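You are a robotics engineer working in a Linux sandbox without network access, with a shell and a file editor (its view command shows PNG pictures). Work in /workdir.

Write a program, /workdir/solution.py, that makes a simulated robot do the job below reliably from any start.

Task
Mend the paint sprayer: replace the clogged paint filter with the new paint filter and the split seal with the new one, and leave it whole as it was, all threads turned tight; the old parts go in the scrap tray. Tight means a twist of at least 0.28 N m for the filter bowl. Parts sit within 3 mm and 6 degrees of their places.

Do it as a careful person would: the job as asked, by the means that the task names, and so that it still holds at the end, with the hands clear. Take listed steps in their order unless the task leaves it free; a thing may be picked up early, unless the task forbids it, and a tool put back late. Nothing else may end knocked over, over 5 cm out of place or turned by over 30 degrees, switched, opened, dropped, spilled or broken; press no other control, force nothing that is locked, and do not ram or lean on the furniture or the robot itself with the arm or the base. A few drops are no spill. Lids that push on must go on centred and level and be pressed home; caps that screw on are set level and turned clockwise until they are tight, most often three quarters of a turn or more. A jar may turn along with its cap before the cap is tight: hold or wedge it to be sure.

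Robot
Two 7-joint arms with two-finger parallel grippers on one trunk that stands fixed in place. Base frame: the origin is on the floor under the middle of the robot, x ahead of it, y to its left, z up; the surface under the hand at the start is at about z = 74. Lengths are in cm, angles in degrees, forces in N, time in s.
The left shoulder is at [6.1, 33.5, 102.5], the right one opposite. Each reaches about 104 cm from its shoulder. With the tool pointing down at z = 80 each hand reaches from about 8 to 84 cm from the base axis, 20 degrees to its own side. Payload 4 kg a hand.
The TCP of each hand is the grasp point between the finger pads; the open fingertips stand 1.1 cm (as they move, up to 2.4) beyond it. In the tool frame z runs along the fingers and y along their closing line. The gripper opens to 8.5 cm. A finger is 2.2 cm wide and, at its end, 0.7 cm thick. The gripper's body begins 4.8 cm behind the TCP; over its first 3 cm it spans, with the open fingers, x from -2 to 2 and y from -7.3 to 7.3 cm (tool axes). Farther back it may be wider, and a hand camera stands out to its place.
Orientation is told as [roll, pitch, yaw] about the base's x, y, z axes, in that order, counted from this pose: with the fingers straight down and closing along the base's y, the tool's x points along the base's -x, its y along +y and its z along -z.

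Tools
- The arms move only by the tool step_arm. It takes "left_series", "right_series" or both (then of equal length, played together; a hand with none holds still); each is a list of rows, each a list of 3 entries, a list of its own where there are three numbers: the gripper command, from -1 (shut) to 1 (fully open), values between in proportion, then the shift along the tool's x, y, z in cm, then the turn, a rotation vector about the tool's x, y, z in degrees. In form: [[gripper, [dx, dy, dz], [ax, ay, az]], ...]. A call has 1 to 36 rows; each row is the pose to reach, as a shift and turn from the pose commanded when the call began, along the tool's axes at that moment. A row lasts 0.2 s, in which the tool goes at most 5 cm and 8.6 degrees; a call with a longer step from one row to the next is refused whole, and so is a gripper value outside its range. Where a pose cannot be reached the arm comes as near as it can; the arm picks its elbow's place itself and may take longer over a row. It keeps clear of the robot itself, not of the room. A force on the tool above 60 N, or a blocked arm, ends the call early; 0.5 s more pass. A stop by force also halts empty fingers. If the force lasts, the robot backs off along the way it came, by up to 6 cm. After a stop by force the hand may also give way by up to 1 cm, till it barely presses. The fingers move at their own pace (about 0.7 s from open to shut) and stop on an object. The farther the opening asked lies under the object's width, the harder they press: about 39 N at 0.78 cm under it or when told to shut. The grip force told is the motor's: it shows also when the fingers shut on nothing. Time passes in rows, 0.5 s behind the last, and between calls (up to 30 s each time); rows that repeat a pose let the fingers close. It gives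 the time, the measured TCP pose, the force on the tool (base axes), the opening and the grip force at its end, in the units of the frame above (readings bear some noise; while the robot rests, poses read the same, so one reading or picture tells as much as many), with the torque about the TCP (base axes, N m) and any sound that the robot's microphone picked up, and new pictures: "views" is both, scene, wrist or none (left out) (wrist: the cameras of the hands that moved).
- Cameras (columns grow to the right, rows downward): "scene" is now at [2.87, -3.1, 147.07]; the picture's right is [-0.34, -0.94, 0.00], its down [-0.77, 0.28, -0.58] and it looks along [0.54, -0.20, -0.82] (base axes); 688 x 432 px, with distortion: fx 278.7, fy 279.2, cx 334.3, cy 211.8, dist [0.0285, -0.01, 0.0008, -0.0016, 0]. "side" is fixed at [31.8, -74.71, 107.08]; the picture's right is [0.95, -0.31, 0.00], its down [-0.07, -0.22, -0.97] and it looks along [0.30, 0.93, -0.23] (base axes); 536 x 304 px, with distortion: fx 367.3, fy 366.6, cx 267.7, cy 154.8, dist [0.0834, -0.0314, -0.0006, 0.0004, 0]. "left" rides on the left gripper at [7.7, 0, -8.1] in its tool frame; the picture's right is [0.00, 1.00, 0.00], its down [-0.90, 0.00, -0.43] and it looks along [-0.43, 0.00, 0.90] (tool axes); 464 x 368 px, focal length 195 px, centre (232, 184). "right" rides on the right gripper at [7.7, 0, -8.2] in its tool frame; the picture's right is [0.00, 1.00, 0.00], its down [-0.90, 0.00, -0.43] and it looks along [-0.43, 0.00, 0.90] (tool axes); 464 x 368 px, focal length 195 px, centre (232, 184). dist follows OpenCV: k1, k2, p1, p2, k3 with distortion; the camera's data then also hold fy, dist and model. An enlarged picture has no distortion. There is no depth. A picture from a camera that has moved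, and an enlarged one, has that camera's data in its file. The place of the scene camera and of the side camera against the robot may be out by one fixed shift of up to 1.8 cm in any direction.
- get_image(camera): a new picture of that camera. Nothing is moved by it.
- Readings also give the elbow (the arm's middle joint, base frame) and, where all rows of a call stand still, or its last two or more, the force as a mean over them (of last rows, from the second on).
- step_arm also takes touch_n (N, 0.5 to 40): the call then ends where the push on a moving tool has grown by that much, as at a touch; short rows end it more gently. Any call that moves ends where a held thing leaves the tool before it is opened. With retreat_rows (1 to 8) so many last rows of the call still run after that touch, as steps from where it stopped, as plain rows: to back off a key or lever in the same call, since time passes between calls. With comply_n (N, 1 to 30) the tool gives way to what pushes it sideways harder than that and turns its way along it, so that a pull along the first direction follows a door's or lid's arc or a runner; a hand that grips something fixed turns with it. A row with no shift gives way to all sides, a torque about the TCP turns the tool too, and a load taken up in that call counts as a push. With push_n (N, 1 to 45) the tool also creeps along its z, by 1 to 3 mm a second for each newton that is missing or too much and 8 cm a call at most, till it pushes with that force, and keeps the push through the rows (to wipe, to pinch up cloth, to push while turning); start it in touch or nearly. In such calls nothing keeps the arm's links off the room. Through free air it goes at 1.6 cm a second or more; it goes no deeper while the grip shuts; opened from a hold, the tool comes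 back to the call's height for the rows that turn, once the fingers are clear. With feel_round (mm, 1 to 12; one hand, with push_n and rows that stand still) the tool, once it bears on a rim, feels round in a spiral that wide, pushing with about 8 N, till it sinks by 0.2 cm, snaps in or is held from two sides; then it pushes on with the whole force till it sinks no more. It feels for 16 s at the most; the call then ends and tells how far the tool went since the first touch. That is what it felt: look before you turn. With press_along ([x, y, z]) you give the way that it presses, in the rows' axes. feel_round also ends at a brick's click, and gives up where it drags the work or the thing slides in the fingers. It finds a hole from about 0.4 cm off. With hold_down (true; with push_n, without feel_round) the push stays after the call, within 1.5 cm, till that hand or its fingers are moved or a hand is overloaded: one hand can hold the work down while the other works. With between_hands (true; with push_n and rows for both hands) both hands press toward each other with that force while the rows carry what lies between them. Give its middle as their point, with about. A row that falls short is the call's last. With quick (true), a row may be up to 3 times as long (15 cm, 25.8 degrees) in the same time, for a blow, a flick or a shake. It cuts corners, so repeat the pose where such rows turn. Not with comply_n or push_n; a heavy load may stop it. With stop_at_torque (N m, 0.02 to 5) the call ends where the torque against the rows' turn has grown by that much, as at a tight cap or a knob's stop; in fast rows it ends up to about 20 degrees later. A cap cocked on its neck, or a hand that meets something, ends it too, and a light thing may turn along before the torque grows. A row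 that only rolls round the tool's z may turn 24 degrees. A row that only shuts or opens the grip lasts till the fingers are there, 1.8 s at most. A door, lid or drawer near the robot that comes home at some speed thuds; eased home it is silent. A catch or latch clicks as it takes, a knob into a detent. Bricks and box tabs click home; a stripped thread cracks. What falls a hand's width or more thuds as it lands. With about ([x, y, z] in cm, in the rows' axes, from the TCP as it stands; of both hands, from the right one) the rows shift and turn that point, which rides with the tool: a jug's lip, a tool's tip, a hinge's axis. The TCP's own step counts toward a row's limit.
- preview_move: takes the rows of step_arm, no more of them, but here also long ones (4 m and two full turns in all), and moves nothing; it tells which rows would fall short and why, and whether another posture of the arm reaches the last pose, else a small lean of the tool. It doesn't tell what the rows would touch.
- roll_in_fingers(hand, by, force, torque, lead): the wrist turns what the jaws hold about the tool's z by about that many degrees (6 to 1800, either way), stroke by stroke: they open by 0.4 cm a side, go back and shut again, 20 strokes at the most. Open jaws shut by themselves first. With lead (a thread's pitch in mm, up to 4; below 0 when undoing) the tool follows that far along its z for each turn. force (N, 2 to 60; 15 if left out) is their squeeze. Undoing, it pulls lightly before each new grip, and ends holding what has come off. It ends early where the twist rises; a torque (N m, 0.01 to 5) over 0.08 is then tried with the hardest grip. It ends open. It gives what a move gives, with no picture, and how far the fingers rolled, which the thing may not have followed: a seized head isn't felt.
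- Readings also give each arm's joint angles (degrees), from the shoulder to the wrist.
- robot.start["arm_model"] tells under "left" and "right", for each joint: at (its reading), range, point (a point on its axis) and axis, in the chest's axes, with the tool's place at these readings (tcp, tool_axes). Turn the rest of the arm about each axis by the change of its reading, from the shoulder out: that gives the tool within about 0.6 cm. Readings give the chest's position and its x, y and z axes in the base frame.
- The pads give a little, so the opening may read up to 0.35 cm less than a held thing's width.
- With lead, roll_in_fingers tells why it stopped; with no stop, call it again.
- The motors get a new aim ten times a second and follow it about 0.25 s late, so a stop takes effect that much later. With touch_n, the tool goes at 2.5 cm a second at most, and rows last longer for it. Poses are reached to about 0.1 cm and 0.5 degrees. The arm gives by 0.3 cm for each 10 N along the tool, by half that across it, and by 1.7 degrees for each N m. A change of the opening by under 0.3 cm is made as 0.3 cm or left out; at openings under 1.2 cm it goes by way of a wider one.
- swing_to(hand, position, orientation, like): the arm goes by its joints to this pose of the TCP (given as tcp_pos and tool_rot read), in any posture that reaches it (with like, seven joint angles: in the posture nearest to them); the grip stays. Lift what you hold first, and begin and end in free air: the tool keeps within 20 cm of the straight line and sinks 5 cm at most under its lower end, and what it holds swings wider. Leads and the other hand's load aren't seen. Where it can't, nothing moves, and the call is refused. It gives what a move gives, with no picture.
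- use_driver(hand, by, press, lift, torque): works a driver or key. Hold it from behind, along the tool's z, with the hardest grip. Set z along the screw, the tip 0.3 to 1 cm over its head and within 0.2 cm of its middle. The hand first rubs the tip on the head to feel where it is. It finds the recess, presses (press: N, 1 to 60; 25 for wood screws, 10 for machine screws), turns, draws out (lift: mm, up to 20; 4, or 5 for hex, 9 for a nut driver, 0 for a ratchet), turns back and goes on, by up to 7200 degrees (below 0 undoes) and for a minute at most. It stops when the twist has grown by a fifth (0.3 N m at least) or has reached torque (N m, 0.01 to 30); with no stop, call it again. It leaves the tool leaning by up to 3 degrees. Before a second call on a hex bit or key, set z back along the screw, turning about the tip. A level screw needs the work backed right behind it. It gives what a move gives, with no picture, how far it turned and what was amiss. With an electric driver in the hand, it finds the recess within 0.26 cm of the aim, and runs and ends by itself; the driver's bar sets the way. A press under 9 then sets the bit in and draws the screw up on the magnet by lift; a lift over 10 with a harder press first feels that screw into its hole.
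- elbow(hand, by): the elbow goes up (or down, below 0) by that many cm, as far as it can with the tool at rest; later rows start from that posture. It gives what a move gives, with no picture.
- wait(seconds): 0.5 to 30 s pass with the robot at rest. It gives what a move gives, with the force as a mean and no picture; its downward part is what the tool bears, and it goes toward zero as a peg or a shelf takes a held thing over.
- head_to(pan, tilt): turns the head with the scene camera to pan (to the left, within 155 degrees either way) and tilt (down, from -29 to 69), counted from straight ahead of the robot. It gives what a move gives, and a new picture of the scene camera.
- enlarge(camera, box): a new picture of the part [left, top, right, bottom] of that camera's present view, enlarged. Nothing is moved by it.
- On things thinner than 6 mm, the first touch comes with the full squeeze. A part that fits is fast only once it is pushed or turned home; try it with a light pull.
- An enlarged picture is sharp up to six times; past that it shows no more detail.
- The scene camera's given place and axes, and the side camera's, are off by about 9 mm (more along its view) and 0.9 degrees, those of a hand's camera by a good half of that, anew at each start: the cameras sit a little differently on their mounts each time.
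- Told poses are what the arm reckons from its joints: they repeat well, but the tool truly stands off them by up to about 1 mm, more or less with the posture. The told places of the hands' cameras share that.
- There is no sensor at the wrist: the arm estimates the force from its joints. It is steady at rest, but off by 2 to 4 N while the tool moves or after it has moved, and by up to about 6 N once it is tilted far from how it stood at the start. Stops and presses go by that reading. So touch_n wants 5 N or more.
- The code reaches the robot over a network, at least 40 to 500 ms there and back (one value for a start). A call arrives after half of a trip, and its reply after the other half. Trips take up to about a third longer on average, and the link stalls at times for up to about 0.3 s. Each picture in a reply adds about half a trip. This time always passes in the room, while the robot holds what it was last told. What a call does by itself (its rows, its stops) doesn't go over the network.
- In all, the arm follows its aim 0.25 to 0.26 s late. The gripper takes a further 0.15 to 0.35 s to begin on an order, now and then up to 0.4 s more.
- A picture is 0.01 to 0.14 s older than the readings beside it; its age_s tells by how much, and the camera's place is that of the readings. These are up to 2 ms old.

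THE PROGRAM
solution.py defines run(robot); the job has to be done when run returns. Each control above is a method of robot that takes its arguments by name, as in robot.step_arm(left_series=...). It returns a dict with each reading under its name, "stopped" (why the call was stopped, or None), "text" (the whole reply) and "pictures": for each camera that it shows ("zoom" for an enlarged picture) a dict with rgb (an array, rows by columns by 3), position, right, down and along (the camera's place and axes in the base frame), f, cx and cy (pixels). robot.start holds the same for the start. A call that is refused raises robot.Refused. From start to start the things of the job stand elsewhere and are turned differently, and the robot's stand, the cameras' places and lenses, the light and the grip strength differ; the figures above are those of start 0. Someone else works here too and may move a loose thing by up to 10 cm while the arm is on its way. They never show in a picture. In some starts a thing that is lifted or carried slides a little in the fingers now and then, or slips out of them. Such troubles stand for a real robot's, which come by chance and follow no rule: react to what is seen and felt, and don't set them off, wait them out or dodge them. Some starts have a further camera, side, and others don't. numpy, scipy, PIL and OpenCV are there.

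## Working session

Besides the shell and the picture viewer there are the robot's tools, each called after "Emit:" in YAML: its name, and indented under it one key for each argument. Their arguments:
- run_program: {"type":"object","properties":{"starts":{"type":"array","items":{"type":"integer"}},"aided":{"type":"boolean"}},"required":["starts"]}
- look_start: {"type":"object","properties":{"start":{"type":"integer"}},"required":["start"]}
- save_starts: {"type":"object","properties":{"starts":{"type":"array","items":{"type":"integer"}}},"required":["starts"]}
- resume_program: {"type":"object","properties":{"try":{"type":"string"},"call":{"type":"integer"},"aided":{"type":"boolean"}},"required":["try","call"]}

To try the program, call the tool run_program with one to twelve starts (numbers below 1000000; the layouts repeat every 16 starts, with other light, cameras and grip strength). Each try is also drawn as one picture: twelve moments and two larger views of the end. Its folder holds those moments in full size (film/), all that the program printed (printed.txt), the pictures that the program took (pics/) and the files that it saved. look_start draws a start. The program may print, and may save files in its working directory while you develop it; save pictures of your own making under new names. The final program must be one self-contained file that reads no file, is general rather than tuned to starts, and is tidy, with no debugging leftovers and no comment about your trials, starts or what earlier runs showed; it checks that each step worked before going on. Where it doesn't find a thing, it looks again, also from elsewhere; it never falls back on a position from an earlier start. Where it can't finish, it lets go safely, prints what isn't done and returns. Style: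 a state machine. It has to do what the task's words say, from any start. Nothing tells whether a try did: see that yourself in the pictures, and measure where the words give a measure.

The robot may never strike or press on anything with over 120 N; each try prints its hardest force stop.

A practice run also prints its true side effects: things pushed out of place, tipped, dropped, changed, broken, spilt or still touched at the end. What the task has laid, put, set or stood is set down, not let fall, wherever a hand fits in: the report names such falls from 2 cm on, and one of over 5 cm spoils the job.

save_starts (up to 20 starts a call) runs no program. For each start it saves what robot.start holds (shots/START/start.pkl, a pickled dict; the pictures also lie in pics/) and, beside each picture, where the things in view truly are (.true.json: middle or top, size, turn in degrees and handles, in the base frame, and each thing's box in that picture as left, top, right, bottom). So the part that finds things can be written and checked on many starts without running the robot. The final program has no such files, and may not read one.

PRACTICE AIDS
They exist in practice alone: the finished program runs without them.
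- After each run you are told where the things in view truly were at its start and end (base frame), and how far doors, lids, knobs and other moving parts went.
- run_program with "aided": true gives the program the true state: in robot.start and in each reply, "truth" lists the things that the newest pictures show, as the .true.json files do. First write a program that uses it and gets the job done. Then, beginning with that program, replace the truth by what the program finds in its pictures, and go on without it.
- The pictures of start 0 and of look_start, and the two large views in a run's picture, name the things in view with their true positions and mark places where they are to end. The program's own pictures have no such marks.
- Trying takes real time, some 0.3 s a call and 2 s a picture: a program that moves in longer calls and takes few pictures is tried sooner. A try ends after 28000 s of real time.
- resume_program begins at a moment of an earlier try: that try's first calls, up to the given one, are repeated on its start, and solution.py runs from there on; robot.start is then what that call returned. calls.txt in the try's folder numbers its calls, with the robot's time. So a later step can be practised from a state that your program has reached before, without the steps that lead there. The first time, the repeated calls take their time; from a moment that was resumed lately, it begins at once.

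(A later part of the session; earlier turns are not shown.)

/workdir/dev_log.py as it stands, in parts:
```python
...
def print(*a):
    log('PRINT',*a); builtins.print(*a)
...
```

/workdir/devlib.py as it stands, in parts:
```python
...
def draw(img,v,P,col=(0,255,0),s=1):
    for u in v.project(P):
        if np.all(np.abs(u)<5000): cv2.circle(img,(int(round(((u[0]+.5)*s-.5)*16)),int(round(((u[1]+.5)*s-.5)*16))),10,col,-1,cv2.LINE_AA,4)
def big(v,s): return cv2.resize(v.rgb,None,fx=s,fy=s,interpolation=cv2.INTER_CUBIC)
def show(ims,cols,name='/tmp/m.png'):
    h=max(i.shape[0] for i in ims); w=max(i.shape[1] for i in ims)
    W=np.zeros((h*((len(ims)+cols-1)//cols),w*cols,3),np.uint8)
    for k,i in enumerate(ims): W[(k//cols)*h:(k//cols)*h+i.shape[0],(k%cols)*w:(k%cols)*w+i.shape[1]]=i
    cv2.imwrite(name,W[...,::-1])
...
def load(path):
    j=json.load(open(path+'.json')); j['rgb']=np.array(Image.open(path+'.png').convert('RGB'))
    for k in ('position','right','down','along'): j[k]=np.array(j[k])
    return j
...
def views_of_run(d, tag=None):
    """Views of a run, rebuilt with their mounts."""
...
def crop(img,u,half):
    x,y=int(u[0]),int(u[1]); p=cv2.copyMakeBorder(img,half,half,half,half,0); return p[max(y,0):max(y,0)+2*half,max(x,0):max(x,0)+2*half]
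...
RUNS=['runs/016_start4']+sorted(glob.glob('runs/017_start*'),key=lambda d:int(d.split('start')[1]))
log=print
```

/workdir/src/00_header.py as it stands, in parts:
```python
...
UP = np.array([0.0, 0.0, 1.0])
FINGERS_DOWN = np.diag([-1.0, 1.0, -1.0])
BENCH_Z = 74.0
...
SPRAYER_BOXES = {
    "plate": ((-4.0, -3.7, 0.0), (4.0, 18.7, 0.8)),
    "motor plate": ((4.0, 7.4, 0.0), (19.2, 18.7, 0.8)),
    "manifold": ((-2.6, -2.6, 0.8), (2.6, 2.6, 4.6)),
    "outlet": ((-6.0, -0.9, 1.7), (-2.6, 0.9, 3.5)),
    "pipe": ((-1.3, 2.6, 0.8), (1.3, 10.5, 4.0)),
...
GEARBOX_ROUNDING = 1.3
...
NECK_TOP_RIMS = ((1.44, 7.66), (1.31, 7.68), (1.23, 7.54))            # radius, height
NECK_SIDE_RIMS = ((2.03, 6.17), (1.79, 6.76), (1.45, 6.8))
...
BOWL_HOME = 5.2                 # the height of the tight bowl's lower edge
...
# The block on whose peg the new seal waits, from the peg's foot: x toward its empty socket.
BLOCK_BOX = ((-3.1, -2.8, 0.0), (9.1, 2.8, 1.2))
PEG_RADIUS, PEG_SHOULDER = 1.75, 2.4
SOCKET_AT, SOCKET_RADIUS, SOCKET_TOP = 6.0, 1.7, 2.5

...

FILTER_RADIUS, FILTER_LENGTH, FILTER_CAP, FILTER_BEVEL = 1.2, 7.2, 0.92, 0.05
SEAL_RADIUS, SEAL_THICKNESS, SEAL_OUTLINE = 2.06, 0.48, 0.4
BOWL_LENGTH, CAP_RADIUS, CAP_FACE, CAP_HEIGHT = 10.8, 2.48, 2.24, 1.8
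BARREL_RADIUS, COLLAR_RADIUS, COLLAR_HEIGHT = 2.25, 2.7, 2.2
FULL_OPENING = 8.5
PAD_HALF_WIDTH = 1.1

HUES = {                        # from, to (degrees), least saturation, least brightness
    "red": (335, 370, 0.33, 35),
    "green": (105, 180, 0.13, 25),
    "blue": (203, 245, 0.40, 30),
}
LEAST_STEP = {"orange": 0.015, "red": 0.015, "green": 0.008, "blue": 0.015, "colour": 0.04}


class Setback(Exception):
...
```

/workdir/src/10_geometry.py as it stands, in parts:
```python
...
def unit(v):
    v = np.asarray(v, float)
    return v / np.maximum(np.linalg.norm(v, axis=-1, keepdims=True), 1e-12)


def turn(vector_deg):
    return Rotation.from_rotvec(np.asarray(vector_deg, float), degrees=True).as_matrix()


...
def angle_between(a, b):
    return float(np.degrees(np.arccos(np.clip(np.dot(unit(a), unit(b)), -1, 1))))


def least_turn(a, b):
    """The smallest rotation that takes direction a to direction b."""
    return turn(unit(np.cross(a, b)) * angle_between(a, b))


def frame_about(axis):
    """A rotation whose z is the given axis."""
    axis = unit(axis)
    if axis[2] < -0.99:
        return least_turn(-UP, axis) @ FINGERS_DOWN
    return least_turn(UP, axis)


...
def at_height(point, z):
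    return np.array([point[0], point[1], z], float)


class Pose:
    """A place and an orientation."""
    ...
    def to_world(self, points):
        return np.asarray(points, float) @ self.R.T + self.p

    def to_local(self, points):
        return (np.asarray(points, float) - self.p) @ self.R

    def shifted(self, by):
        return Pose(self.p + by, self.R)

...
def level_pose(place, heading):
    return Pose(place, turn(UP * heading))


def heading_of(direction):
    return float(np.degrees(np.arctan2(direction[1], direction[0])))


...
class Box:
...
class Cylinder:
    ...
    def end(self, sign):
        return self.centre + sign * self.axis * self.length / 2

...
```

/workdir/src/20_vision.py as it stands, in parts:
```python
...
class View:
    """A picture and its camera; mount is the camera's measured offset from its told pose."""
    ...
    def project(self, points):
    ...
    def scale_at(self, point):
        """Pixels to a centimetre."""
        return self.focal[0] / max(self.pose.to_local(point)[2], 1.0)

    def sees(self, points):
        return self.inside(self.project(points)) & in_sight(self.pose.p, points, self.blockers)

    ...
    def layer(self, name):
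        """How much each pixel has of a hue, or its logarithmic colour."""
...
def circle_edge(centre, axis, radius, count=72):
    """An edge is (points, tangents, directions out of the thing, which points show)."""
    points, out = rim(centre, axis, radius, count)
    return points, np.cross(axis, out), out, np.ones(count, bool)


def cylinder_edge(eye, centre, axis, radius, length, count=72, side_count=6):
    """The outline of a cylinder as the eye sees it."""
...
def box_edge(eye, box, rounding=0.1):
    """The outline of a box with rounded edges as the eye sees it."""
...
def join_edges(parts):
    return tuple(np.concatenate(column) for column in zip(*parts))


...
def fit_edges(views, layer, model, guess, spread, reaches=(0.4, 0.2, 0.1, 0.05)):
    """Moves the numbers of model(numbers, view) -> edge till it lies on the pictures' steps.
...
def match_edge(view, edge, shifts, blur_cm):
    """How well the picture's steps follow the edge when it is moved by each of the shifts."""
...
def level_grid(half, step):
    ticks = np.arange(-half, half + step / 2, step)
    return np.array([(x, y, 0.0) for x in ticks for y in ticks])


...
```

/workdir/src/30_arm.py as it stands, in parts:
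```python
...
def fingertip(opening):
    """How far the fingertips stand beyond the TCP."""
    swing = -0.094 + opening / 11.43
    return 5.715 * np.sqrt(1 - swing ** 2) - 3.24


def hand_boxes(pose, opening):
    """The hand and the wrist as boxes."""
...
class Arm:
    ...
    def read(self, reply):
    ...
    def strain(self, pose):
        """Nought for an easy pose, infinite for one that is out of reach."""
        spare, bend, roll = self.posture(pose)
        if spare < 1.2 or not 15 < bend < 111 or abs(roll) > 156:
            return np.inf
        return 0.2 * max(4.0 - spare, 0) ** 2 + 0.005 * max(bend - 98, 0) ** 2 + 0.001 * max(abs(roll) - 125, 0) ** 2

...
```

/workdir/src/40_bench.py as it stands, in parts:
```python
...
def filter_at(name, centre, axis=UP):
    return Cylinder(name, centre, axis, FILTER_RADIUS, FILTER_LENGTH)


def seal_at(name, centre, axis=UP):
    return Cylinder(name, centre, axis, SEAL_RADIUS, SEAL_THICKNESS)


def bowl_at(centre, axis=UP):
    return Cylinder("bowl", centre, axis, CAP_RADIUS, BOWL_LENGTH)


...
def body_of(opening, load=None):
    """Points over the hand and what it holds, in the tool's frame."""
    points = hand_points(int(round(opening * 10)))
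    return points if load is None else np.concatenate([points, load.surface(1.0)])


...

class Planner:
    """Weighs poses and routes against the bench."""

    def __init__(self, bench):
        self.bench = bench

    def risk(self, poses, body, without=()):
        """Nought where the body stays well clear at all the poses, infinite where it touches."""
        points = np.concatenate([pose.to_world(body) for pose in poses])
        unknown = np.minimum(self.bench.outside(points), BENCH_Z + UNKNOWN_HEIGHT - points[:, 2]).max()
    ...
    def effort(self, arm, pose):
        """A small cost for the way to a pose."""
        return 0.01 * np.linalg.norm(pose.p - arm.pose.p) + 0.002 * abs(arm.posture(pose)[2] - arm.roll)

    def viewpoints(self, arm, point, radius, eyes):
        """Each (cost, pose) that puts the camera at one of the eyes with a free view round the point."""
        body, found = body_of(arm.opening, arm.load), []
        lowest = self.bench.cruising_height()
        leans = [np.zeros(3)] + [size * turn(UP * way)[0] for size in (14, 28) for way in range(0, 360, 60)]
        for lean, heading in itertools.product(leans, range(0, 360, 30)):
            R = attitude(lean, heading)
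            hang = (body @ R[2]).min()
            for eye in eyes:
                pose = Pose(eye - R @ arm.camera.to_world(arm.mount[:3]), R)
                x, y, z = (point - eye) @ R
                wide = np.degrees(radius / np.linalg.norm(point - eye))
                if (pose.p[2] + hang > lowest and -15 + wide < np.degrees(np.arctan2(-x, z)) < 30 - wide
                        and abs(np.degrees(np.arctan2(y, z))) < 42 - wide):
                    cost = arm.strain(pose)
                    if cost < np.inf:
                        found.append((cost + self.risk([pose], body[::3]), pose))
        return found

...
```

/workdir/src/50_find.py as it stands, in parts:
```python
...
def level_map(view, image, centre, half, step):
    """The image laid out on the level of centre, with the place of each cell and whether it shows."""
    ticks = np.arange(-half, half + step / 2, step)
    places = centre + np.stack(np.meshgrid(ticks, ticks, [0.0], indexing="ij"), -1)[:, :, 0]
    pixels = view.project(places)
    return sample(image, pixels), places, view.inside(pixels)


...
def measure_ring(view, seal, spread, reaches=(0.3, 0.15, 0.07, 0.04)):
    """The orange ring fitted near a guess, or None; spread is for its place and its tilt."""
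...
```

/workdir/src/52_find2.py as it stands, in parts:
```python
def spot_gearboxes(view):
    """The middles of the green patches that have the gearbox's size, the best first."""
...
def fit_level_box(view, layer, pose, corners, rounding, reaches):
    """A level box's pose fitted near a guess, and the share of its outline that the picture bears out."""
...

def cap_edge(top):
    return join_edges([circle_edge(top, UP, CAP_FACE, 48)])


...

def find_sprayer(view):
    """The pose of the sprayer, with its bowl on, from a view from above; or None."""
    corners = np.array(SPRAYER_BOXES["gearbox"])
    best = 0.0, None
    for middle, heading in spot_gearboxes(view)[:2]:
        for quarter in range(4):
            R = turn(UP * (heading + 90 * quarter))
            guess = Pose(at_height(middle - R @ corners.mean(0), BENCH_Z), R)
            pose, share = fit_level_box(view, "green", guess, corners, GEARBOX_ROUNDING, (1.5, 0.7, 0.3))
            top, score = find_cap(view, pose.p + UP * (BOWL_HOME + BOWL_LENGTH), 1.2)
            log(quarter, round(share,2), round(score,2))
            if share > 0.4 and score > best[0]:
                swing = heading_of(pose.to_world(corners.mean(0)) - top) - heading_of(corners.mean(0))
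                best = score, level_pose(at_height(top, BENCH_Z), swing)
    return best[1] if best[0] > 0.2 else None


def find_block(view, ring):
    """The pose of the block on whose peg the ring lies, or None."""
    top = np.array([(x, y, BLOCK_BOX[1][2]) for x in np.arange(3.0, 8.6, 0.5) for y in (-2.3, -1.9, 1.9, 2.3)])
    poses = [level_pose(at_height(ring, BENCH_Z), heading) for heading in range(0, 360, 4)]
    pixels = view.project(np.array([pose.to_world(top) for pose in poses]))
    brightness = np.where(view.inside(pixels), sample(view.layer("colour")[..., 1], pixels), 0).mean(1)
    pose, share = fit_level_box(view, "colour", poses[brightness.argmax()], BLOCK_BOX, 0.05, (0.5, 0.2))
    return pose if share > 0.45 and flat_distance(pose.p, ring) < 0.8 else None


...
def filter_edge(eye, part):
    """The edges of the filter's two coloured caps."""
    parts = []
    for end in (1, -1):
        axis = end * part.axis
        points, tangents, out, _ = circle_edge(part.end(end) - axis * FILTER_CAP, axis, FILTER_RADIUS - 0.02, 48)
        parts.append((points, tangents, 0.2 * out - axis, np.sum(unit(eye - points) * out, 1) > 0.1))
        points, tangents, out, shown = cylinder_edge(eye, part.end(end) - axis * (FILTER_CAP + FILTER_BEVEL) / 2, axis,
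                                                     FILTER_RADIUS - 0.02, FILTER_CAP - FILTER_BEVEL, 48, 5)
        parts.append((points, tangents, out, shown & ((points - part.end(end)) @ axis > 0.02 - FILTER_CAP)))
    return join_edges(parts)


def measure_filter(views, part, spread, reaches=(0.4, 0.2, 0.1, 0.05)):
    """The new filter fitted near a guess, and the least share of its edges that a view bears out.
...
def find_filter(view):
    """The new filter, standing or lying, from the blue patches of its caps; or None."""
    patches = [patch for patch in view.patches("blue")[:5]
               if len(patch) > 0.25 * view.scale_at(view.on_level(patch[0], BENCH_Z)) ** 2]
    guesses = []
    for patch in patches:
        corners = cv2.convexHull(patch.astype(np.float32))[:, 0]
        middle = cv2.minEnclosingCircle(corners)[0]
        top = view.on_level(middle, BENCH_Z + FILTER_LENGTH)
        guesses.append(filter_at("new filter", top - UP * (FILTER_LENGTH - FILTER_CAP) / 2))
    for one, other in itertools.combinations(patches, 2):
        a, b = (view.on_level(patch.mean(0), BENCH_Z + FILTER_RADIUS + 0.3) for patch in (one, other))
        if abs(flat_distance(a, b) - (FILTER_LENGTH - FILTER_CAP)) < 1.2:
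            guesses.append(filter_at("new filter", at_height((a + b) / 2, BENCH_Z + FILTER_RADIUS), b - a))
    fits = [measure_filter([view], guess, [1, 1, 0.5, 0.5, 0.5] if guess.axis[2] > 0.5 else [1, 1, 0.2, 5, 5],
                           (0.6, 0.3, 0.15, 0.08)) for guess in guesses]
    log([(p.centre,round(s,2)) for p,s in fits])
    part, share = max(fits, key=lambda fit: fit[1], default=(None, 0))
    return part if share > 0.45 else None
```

View /tmp/m.png

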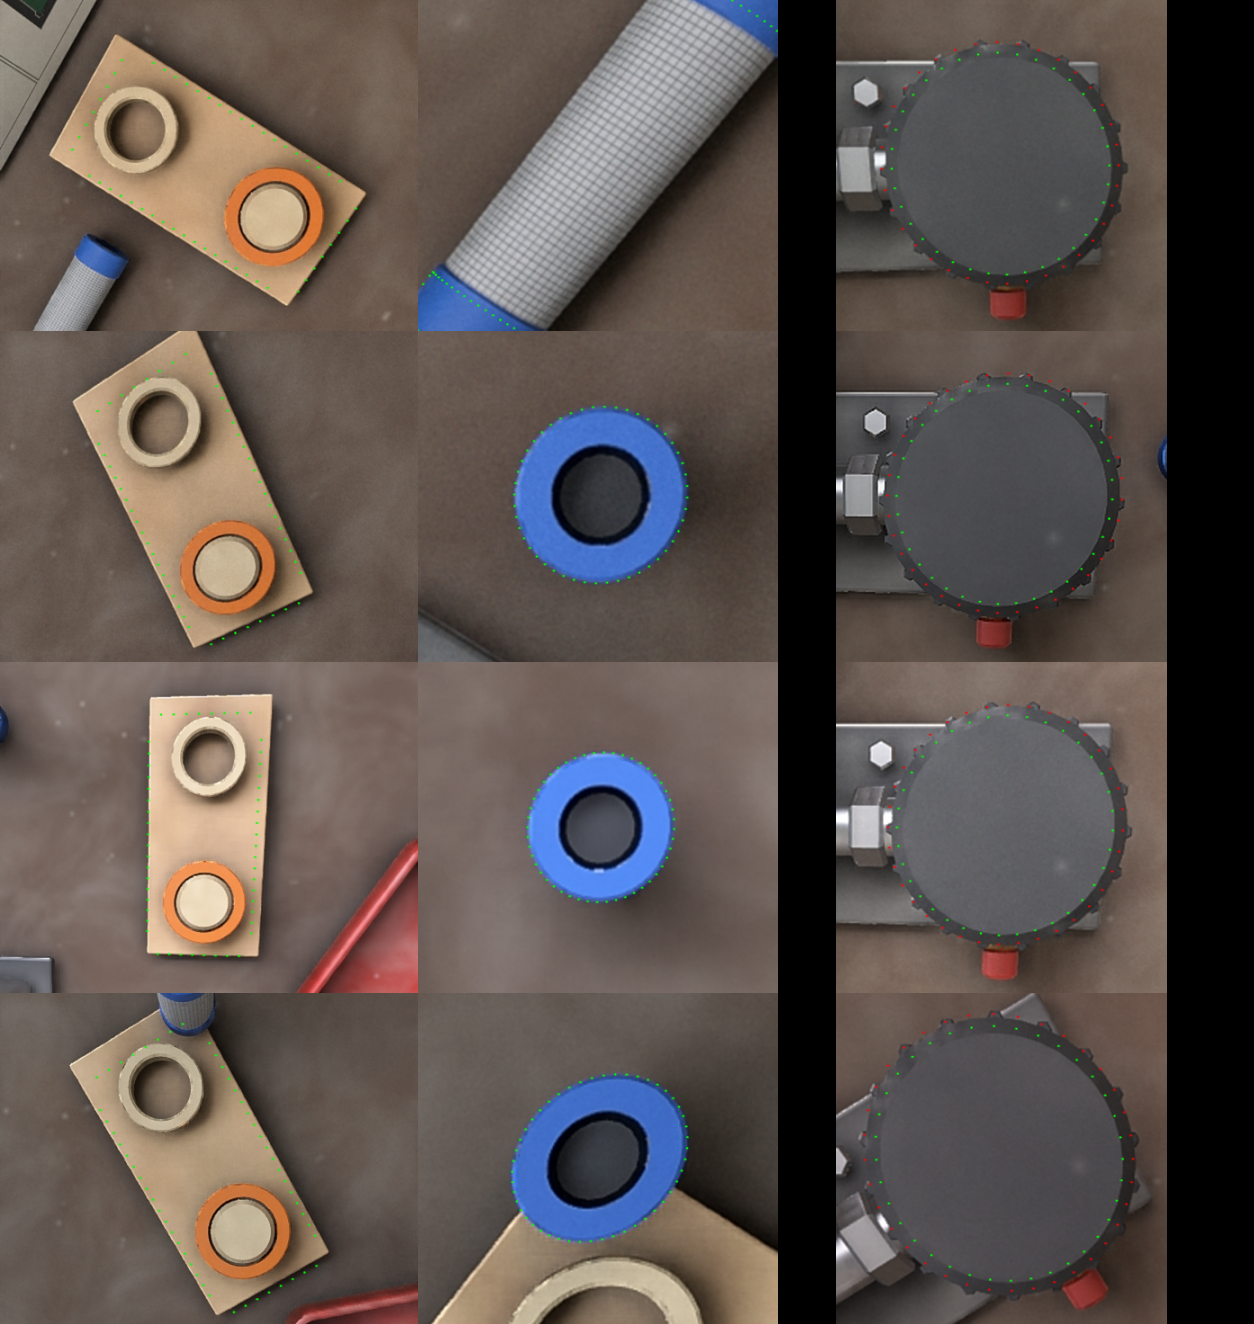

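```bash
cd /workdir && cat > t4.py <<'E'
from devlib import *
import devlib
devlib.log=lambda *a:None
A=[];F=[];C=[]
for d in RUNS:
    V=views_of_run(d); T=V[-1].truth; b=np.array(T['filter bowl']['centre']); ring=np.array(T['new seal']['centre'])
    over,overz,tray,filt,block=V[6:11]; spr,cap=V[-2:]
    r=measure_ring(block,seal_at('s',at_height(ring,76.68)),[1,1,.01,.1,.1]); o=at_height(r.centre,74.04)
    x,sh=fit_edges([block],'colour',lambda x,v:box_edge(v.pose.p,Box('',level_pose(o,0),(x[0],x[1],0),(x[2],x[3],1.2)),.03),[-3,-3,10,3],[1]*4,(.4,.2,.1))
    y,_=fit_edges([block],'colour',lambda x,v:circle_edge(o+[x[0],x[1],2.5],UP,x[2]),[6.8,0,1.7],[1]*3,(.4,.2,.1))
    A.append([*x,*y,*sh])
    c=np.array(T['new paint filter']['centre'])+[0,0,.04]; ax=UP if c[2]>76 else np.array([0,1.,0])
    def m(x,v):
        devlib.FILTER_RADIUS=x[2]; devlib.FILTER_CAP=x[3]
        return filter_edge(v.pose.p,filter_at('f',[x[0],x[1],c[2]],ax))
    x,sh=fit_edges([filt],'blue',m,[*c[:2],1.2,.92],[1,1,.1,.2]); F.append([*(x[:2]-c[:2]),*x[2:],*sh]); devlib.FILTER_RADIUS=1.2; devlib.FILTER_CAP=.92
    t=at_height(b,90.04)
    x,sh=fit_edges([cap],'colour',lambda x,v:circle_edge(t+[x[0],x[1],-.3],UP,x[2]),[0,0,2.5],[1,1,.1],(.2,.1,.05))
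    y,s2=fit_edges([cap],'colour',lambda x,v:circle_edge(t+[x[0],x[1],0],UP,x[2]),[x[0],x[1],2.24],[1,1,.1],(.1,.05)); C.append([*x,*sh,*y,*s2])
np.set_printoptions(precision=3)
print(np.median(A,0),np.std(A,0)); print(np.array(F)); print(np.array(C))
E
python t4.py
```

```text
[-2.964 -2.975 10.038  3.04   6.731 -0.097  1.528  1.   ] [0.008 0.009 0.02  0.007 0.017 0.014 0.004 0.015]
[[-0.072 -0.026  1.218  1.106  0.704]
 [ 0.051  0.082  1.215  0.92   1.   ]
 [ 0.035  0.068  1.215  0.92   1.   ]
 [-0.022  0.038  1.209  0.92   1.   ]
 [-0.016 -0.23   1.219  0.92   1.   ]
 [ 0.009  0.058  1.215  0.92   1.   ]
 [-0.182 -0.037  1.205  0.92   1.   ]
 [-0.066 -0.03   1.212  0.92   1.   ]
 [ 0.146 -0.054  1.203  0.92   1.   ]
 [-0.01  -0.156  1.215  0.92   1.   ]
 [-0.078 -0.004  1.212  0.92   1.   ]
 [ 0.085 -0.131  1.214  0.92   1.   ]
 [ 0.078  0.058  1.213  0.92   1.   ]]
[[-0.054 -0.079  2.491  0.736 -0.057 -0.084  2.197  0.819]
 [-0.087  0.069  2.496  0.806 -0.089  0.064  2.199  0.833]
 [ 0.057  0.03   2.486  0.806  0.055  0.027  2.196  0.917]
 [-0.094 -0.046  2.488  0.736 -0.107 -0.055  2.196  0.861]
 [-0.024 -0.078  2.481  0.778 -0.029 -0.083  2.189  0.778]
 [ 0.192  0.022  2.477  0.722  0.189  0.013  2.188  0.847]
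 [-0.066 -0.016  2.492  0.806 -0.067 -0.02   2.196  0.833]
 [-0.009 -0.008  2.478  0.875 -0.01  -0.01   2.186  0.819]
 [-0.08   0.013  2.491  0.764 -0.087  0.009  2.198  0.847]
 [-0.036 -0.018  2.493  0.722 -0.039 -0.024  2.197  0.931]
 [ 0.002  0.001  2.486  0.736 -0.002 -0.005  2.197  0.806]
 [ 0.05  -0.039  2.495  0.903  0.046 -0.046  2.199  0.861]
 [ 0.057  0.003  2.489  0.806  0.05   0.002  2.194  0.889]]
```

```bash
cd /workdir && python - <<'E'
p='/workdir/src/00_header.py'; s=open(p).read()
s=s.replace("BLOCK_BOX = ((-3.1, -2.8, 0.0), (9.1, 2.8, 1.2))","BLOCK_BOX = ((-3.0, -3.0, 0.0), (10.0, 3.0, 1.2))").replace("= 6.0, 1.7, 2.5","= 6.75, 1.7, 2.5")
s=s.replace("1.2, 7.2, 0.92, 0.05","1.2, 7.2, 1.1, 0.05").replace("10.8, 2.48, 2.24, 1.8","10.8, 2.49, 2.2, 1.8")
open(p,'w').write(s)
p='/workdir/src/52_find2.py'; s=open(p).read()
s=s.replace("FILTER_RADIUS - 0.02","FILTER_RADIUS"); open(p,'w').write(s)
E
cat > t5.py <<'E'
from devlib import *
import devlib
devlib.log=lambda *a:None
np.set_printoptions(precision=3)
mount=np.array([0.33,-0.21,1.15,-0.13,-0.58,-0.40])
R={r['name']:r for r in pickle.load(open('runs/011_start0/rec.pkl','rb'))}
def vw(r,m):
    v=View(r['pic'],m); v.tool=Pose(r['p'],Rotation.from_euler('xyz',r['rot'],degrees=True).as_matrix()@FINGERS_DOWN); v.hand=hand_boxes(v.tool,r['w']); v.blockers=list(v.hand); return v
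ims=[]
V=views_of_run(RUNS[0])
for v,c,ax in ((V[9],[72,1.2,75.2],[0,1,0]),(vw(R['filt'],mount),[60.7,-2.3,77.6],UP),(vw(R['filtheld'],mount),None,UP),(vw(R['filtset'],mount),[59,5,84.4],UP)):
    if c is None: c=v.tool.to_world([0,0,3.6]); c=max((measure_filter([v],filter_at('f',v.tool.to_world([0,0,z])),[.5,.5,.5,5,5]) for z in (2.5,3,3.5,4,4.5)),key=lambda f:f[1])[0].centre; print('held',v.tool.to_local(c))
    f,sh=measure_filter([v],filter_at('f',c,ax),[.5,.5,.5,5,5]); print(f.centre-c,f.axis,sh)
    def m(x,w):
        devlib.FILTER_RADIUS=x[3]; devlib.FILTER_CAP=x[4]; devlib.FILTER_BEVEL=x[5]
        return filter_edge(v.pose.p,filter_at('f',x[:3],f.axis))
    x,sh=fit_edges([v],'blue',m,[*f.centre,1.2,1.1,.05],[1,1,1,.1,.2,.2],(.15,.08,.04)); print('   ',x[:3]-c,x[3:],sh); devlib.FILTER_RADIUS=1.2; devlib.FILTER_CAP=1.1; devlib.FILTER_BEVEL=.05
    im=big(v,2); e=filter_edge(v.pose.p,f); k=e[3]&v.sees(e[0]); draw(im,v,e[0][k],s=2)
    ims+= [crop(im,v.project(f.end(s)-s*.5*f.axis)*2,135) for s in (1,-1)]
show(ims,4)
E
python t5.py
```

```text
[-0.11  -0.032  0.058] [-0.016  1.    -0.006] 0.7545454545454545
    [-0.104 -0.033  0.085] [1.184 1.108 0.015] [0.918]
[ 0.028 -0.135 -0.258] [-0.006 -0.01   1.   ] 0.803921568627451
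    [ 0.03  -0.139 -0.253] [1.214 1.07  0.091] [0.833]
held [-0.219 -0.042  3.639]
[0.011 0.024 0.038] [-0.001 -0.02   1.   ] 0.8556701030927835
    [-0.003  0.025  0.017] [1.176 1.125 0.004] [0.918]
[ 0.001 -0.083 -0.29 ] [ 0.011 -0.023  1.   ] 0.7352941176470589
    [ 0.004 -0.072 -0.262] [1.212 1.059 0.09 ] [0.725]
```

View /tmp/m.png

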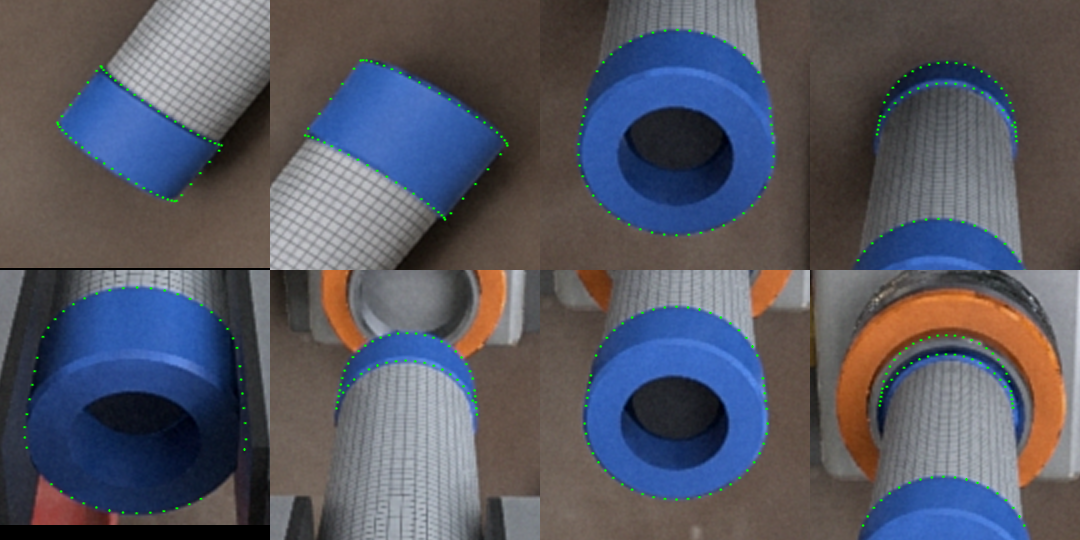

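```bash
cd /workdir && python - <<'E'
p='/workdir/src/52_find2.py'; s=open(p).read()
s=s.replace('''        points, tangents, out, _ = circle_edge(part.end(end) - axis * FILTER_CAP, axis, FILTER_RADIUS, 48)
''','''        inner = part.end(end) - axis * FILTER_CAP
        points, tangents, out, _ = circle_edge(inner, axis, FILTER_RADIUS if (eye - inner) @ axis > 0 else MESH_RADIUS, 48)
''')
s+='''def neck_edge(eye, foot, covered):
    """The rims of the neck; covered leaves out those under the seal."""
    parts = [circle_edge(foot + UP * height, UP, radius, 48) for radius, height in NECK_TOP_RIMS]
    for radius, height in () if covered else NECK_SIDE_RIMS:
        points, tangents, out, _ = circle_edge(foot + UP * height, UP, radius, 48)
        parts.append((points, tangents, out, out @ unit(at_height(eye - foot, 0)) > 0.1))
    return join_edges(parts)


def measure_neck(view, foot, covered, half=0.5):
    """The foot of the open neck, sought level within half of a guess, and how much of it shows."""
    points, tangents, out, shown = neck_edge(view.pose.p, foot, covered)
    shown = shown & view.sees(points)
    if shown.sum() < 40:
        return foot, 0.0
    shifts = level_grid(half, 0.04)
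    foot = foot + shifts[match_edge(view, (points, tangents, out, shown), shifts, 0.03).argmax()]
    numbers, shares = fit_edges([view], "colour", lambda x, _: neck_edge(view.pose.p, foot + [*x, 0], covered),
                                [0, 0], [0.1, 0.1], (0.06, 0.04))
    return foot + [*numbers, 0], shares[0]


def bowl_edge(eye, bowl, whole):
    """The edges of the bowl's cap, and if whole, of its barrel and collar too."""
    top, foot, axis = bowl.end(1), bowl.end(-1), bowl.axis
    parts = [circle_edge(top, axis, CAP_FACE, 48), circle_edge(top - 0.3 * axis, axis, CAP_RADIUS, 48)]
    if whole:
        points, tangents, out, _ = circle_edge(foot, axis, COLLAR_RADIUS, 120)
        parts.append((points, tangents, out, np.sum(unit(eye - points) * out, 1) > 0.02))
        parts.append(tuple(column[-24:] for column in cylinder_edge(eye, foot + 5.5 * axis, axis, BARREL_RADIUS, 5.5, 8, 12)))
    return join_edges(parts)


def measure_bowl(view, bowl, spread, whole, reaches=(0.25, 0.12, 0.06)):
    """The bowl fitted near a guess, and the share of its edges that show; spread is for its top's place and its tilt."""
    side = frame_about(bowl.axis)[:, :2]

    def bowl_of(x):
        axis = turn(side @ x[3:]) @ bowl.axis
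        return bowl_at(x[:3] - axis * BOWL_LENGTH / 2, axis)

    numbers, shares = fit_edges([view], "colour", lambda x, _: bowl_edge(view.pose.p, bowl_of(x), whole),
                                [*bowl.end(1), 0, 0], spread, reaches)
    return bowl_of(numbers), shares[0]


'''
open(p,'w').write(s)
p='/workdir/src/00_header.py'; s=open(p).read()
s=s.replace("SEAL_RADIUS, SEAL_THICKNESS","MESH_RADIUS = 1.1\nSEAL_RADIUS, SEAL_THICKNESS"); open(p,'w').write(s)
E
cat >> devlib.py <<'E'
def vw(r,m):
    v=View(r['pic'],m); v.tool=Pose(r['p'],Rotation.from_euler('xyz',r['rot'],degrees=True).as_matrix()@FINGERS_DOWN); v.hand=hand_boxes(v.tool,r['w']); v.blockers=list(v.hand); return v
E
cat > t6.py <<'E'
from devlib import *
import devlib
np.set_printoptions(precision=3)
mount=np.array([0.33,-0.21,1.15,-0.13,-0.58,-0.40])
R={r['name']:r for f in ('009','011','013') for r in pickle.load(open(f'runs/{f}_start0/rec.pkl','rb'))}
foot=np.array([59,5,74.]); ims=[]
for n in ('neck0','neck1','neck2','neck3','neck4','sealheld','sealset','filtheld'):
    v=vw(R[n],mount); cov=n in('sealset','filtheld')
    if n=='filtheld': v.blockers.append(filter_at('f',v.tool.to_world([-.2,0,3.6])))
    if n=='sealheld':
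        s=measure_ring(v,seal_at('s',v.tool.to_world([0,0,1.8])),[.5,.5,.5,10,10],(.6,.3,.15,.07,.04)); print(v.tool.to_local(s.centre),s.axis); v.blockers.append(s)
    f,sh=measure_neck(v,foot+[.2,-.3,0],cov); print(n,f-foot,sh)
    if n in('neck0','sealheld','filtheld'):
        im=big(v,2); e=neck_edge(v.pose.p,f,cov); k=e[3]&v.sees(e[0]); draw(im,v,e[0][k],s=2); im=crop(im,v.project(f+[0,0,7])*2,int(v.scale_at(f)*2*3.5)); ims.append(cv2.resize(im,(400,400)))
v=vw(R['bowlheld'],np.zeros(6)); print(v.tool.p)
b,sh=measure_bowl(v,bowl_at([59,4.8,98.1]),[.5,.5,.5,3,3],True,(.6,.3,.15,.06)); print(b.centre,b.axis,sh)
im=big(v,2); e=bowl_edge(v.pose.p,b,True); k=e[3]&v.sees(e[0]); draw(im,v,e[0][k],s=2); ims.append(im[140:540,264:664]);ims.append(im[300:700,264:664])
show(ims,3)
E
python t6.py
```

```text
neck0 [ 0.015 -0.004  0.   ] 0.7183098591549296
neck1 [0.094 0.044 0.   ] 0.7714285714285715
neck2 [-0.026  0.049  0.   ] 0.7476190476190476
neck3 [0.118 0.077 0.   ] 0.6952380952380952
neck4 [0.133 0.041 0.   ] 0.755868544600939
[0.095 0.04  1.501] [0.008 0.015 1.   ]
sealheld [0.055 0.022 0.   ] 0.7790697674418605
sealset [0.013 0.022 0.   ] 0.6944444444444444
filtheld [0.014 0.09  0.   ] 0.7226890756302521
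[ 58.95   4.94 102.91]
[59.029  5.07  98.481] [0.016 0.032 0.999] 0.6928571428571428
```

View /tmp/m.png

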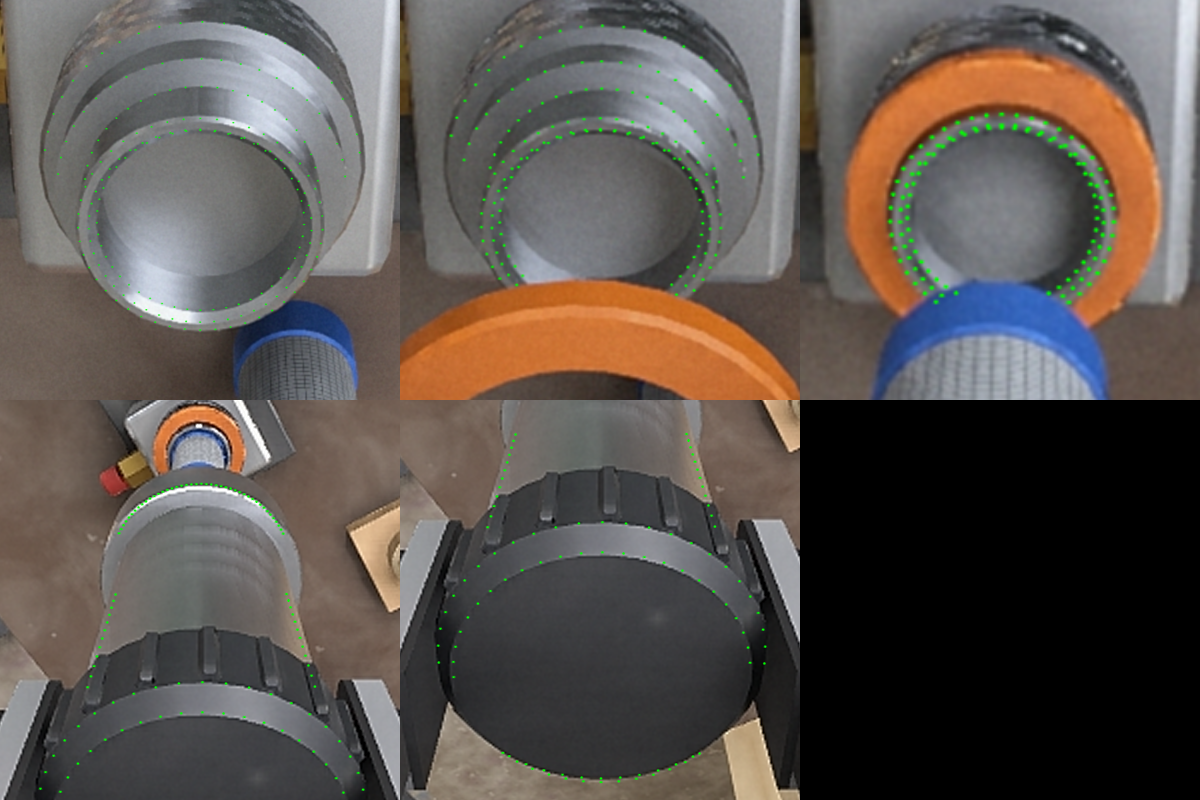

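```bash
cd /workdir && python - <<'E'
p='/workdir/src/40_bench.py'; s=open(p).read()
s=s.replace('''class Planner:
''','''def load_for(part, slant, bite):
    """The part in the tool's frame when it is gripped near its top, bite from the fingertips.

    With a slant above nought the hand leans so that its camera is on the upper side."""
    axis = np.array([np.sin(np.radians(slant)), 0, -np.cos(np.radians(slant))])
    centre = UP * (fingertip(2 * part.radius) - bite) - axis * max(part.length / 2 - 1.3, 0)
    return Cylinder(part.name, centre, axis, part.radius, part.length)


def aligned(pose, load, target):
    """The nearest pose that has the load where the target is."""
    R = least_turn(pose.R @ load.axis, target.axis) @ pose.R
    return Pose(target.centre - R @ load.centre, R)


def holding_poses(load, target):
    """The poses all round the target's axis that have the load there, with the fingers pointing downward."""
    closing = unit([0, 1, 0] - load.axis * load.axis[1])
    in_tool = np.column_stack([np.cross(closing, load.axis), closing, load.axis])
    frame = turn(UP * heading_of(target.axis)) @ turn([0, angle_between(UP, target.axis), 0])
    turns = [frame @ turn(UP * spin) @ in_tool.T for spin in range(0, 360, 15 if target.axis[2] > 0.5 else 180)]
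    return [Pose(target.centre - R @ load.centre, R) for R in turns if R[2, 2] < -0.5]


class Planner:
''')
s=s.replace('''    def viewpoints(self''','''    def best_pose(self, arm, load, targets, rise, limit=np.inf):
        """The (cost, pose, target) that is best for taking or leaving the load at one of the (cost, target)s.

        The hand comes and goes straight down and up by rise."""
        width, best = 2 * load.radius, (limit, None, None)
        hand = np.concatenate([body_of(width)[::2], body_of(width + FINGER_ROOM)])
        laden = body_of(width, load)
        options = [(cost + arm.strain(pose) + arm.strain(pose.shifted(UP * rise)) + self.effort(arm, pose), pose, target)
                   for cost, target in targets for pose in holding_poses(load, target)]
        for cost, pose, target in sorted(options, key=lambda option: option[0]):
            if cost >= best[0]:
                break
            cost += self.risk([pose, pose.shifted(UP * 2.0)], hand, [load.name])
            if cost < best[0]:
                climb = self.climb(arm, pose.shifted(UP * rise), laden)
                cost += 0.5 * self.risk(climb, hand[::2], [load.name])
                best = min(best, (cost, pose, target), key=lambda option: option[0])
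        return best

    def best_grip(self, arms, parts, grips, targets, rises):
        """The (arm, load, pose, part) that is best for taking one of the parts to one of the targets, or None.

        grips are (cost, slant, bite); rises are for the taking and the leaving."""
        least, best = np.inf, None
        for (cost, slant, bite), arm in itertools.product(sorted(grips), arms):
            load = load_for(parts[0], slant, bite)
            taking, pose, part = self.best_pose(arm, load, [(cost, part) for part in parts], rises[0], least)
            if pose is not None:
                leaving, there, _ = self.best_pose(arm, load, targets, rises[1], least - taking)
                if there is not None:
                    least, best = taking + leaving, (arm, load, pose, part)
        return best

    def viewpoints(self''')
open(p,'w').write(s)

p='/workdir/src/00_header.py'; s=open(p).read()
s=s.replace('''PAD_HALF_WIDTH = 1.1
''','''PAD_HALF_WIDTH = 1.1
FINGER_ROOM = 1.6               # the fingers open this much wider than a part
HOVER = 4.5                     # from this far above its place a part is looked at

# The ways to grip each kind of part: (cost, slant, distance from the fingertips).
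BOWL_GRIPS = [(0, 0, 1.4)]
SEAL_GRIPS = [(0.6, 0, 0.47), (0.3, 10, 0.45), (0, 20, 0.4), (1.5, -10, 0.45), (3, -20, 0.4), (9, 0, 0.12)]
NEW_FILTER_GRIPS = [(0, 0, 1.2), (0.3, 12, 1.2), (0.8, -15, 1.2), (2, -30, 1.2), (4, -45, 1.0), (5, -45, 0.35)]
OLD_FILTER_GRIPS = [(0, 45, 0.35), (0.5, -45, 0.35), (0, 0, 1.2), (0.5, 20, 1.2), (0.5, -20, 1.2), (1, 0, 0.9)]
''')
open(p,'w').write(s)

p='/workdir/src/52_find2.py'; s=open(p).read()
old=s[s.index("def cap_edge(top)"):s.index("def find_sprayer")]
s=s.replace(old,'''def find_disc(view, near, radii, half, step=0.12):
    """The middle of some level circles, sought within half of near, and how well they show."""
    edge = join_edges([circle_edge(near, UP, radius, 40) for radius in radii])
    shifts = level_grid(half, step)
    scores = match_edge(view, edge, shifts, 0.6 * step)
    return near + shifts[scores.argmax()], scores.max()


def find_standing_bowl(view, top, half):
    """The bowl whose top is within half of a guess, or None."""
    top, _ = find_disc(view, top - UP * 0.15, (CAP_FACE, CAP_RADIUS), half)
    bowl, share = measure_bowl(view, bowl_at(top + UP * (0.15 - BOWL_LENGTH / 2)), [0.3, 0.3, 0.4, 0.1, 0.1], False)
    log('bowl share',round(share,2),bowl.end(1))
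    return bowl if share > 0.5 else None


''')
old=s[s.index("def find_sprayer"):s.index("def find_block")]
s=s.replace(old,'''def find_sprayer(view):
    """The pose of the sprayer, with its bowl on, from a view from above; or None."""
    corners = np.array(SPRAYER_BOXES["gearbox"])
    for middle, heading in spot_gearboxes(view)[:2]:
        found = []
        for quarter in range(4):
            R = turn(UP * (heading + 90 * quarter))
            guess = Pose(at_height(middle - R @ corners.mean(0), BENCH_Z), R)
            pose, share = fit_level_box(view, "green", guess, corners, GEARBOX_ROUNDING, (1.5, 0.7, 0.3))
            top, score = find_disc(view, pose.p + UP * (BOWL_HOME + BOWL_LENGTH - 0.15), (CAP_FACE, CAP_RADIUS), 1.2)
            found.append((score * (share > 0.4), pose, top))
        _, pose, top = max(found, key=lambda entry: entry[0])
        bowl = find_standing_bowl(view, top + UP * 0.15, 0.2)
        if bowl is not None:
            swing = heading_of(pose.to_world(corners.mean(0)) - bowl.centre) - heading_of(corners.mean(0))
            return level_pose(at_height(bowl.centre, BENCH_Z), swing)
    return None


''')
s=s.replace("    log([(p.centre,round(s,2)) for p,s in fits])\n","")
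s+='''def plain_room(view, centre, half):
    """Places on the bench round centre, and how far plain bench shows round each."""
    step = 0.4
    image, places, shown = level_map(view, view.layer("colour"), at_height(centre, BENCH_Z), half, step)
    shown &= view.sees(places)
    light = image.mean(2)
    tint = image - light[..., None]
    grain = np.hypot(*np.gradient(cv2.GaussianBlur(light, (0, 0), 0.8)))
    plain = (shown & (np.linalg.norm(tint - np.median(tint[shown], axis=0), axis=2) < 0.07)
             & (np.abs(light - np.median(light[shown])) < 0.45) & (grain < 0.05))
    plain = cv2.medianBlur(np.pad(plain, 2).astype(np.uint8), 3)
    return places, cv2.distanceTransform(plain, cv2.DIST_L2, 5)[2:-2, 2:-2] * step


'''
open(p,'w').write(s)
E
cat > t7.py <<'E'
from devlib import *
import devlib
ims=[]
for d in RUNS:
    V=views_of_run(d); T=V[-1].truth; b=np.array(T['filter bowl']['centre'])
    over,overz,tray,filt,block=V[6:11]; spr,cap=V[-2:]
    s=find_sprayer(spr); print(d,None if s is None else ((s.p-b)[:2],round(heading_of(s.R[:,0]),1)))
    if len(ims)<8:
        P,room=plain_room(over,b,28); im=level_map(over,over.rgb,at_height(b,74),28,.4)[0].copy(); im[room==0]=im[room==0]//2+np.uint8([100,0,100]); im[room>5.5]=(0,255,0)
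        ims.append(cv2.resize(im[::-1,::-1],None,fx=2.2,fy=2.2))
show(ims,4)
E
python t7.py
```

```text
bowl share 0.7 [58.98  4.96 90.13]
runs/016_start4 (array([-0.02, -0.04]), -0.3)
bowl share 0.67 [58.97  5.16 90.17]
runs/017_start0 (array([-0.03,  0.16]), 0.0)
bowl share 0.64 [58.99  5.05 90.17]
runs/017_start1 (array([-0.01,  0.05]), -0.3)
bowl share 0.76 [58.96 10.01 89.94]
runs/017_start2 (array([-0.04,  0.01]), -0.2)
bowl share 0.72 [58.97 -0.02 90.12]
runs/017_start3 (array([-0.03, -0.02]), -0.0)
bowl share 0.73 [59.22  0.07 90.2 ]
runs/017_start5 (array([0.22, 0.07]), -0.3)
bowl share 0.72 [58.98  5.04 90.15]
runs/017_start6 (array([-0.02,  0.04]), 0.0)
bowl share 0.74 [59.02 25.1  90.07]
runs/017_start7 (array([0.02, 0.1 ]), -0.2)
bowl share 0.69 [59.1   5.1  90.08]
runs/017_start8 (array([0.1, 0.1]), -0.2)
bowl share 0.74 [59.   -0.02 90.03]
runs/017_start12 (array([ 0.  , -0.02]), 0.0)
bowl share 0.74 [63.99 10.04 90.12]
runs/017_start13 (array([-0.01,  0.04]), -0.1)
bowl share 0.64 [59.04  9.97 90.23]
runs/017_start27 (array([ 0.04, -0.03]), -0.2)
bowl share 0.73 [59.17  5.06 90.14]
runs/017_start46 (array([0.17, 0.06]), -0.0)
```

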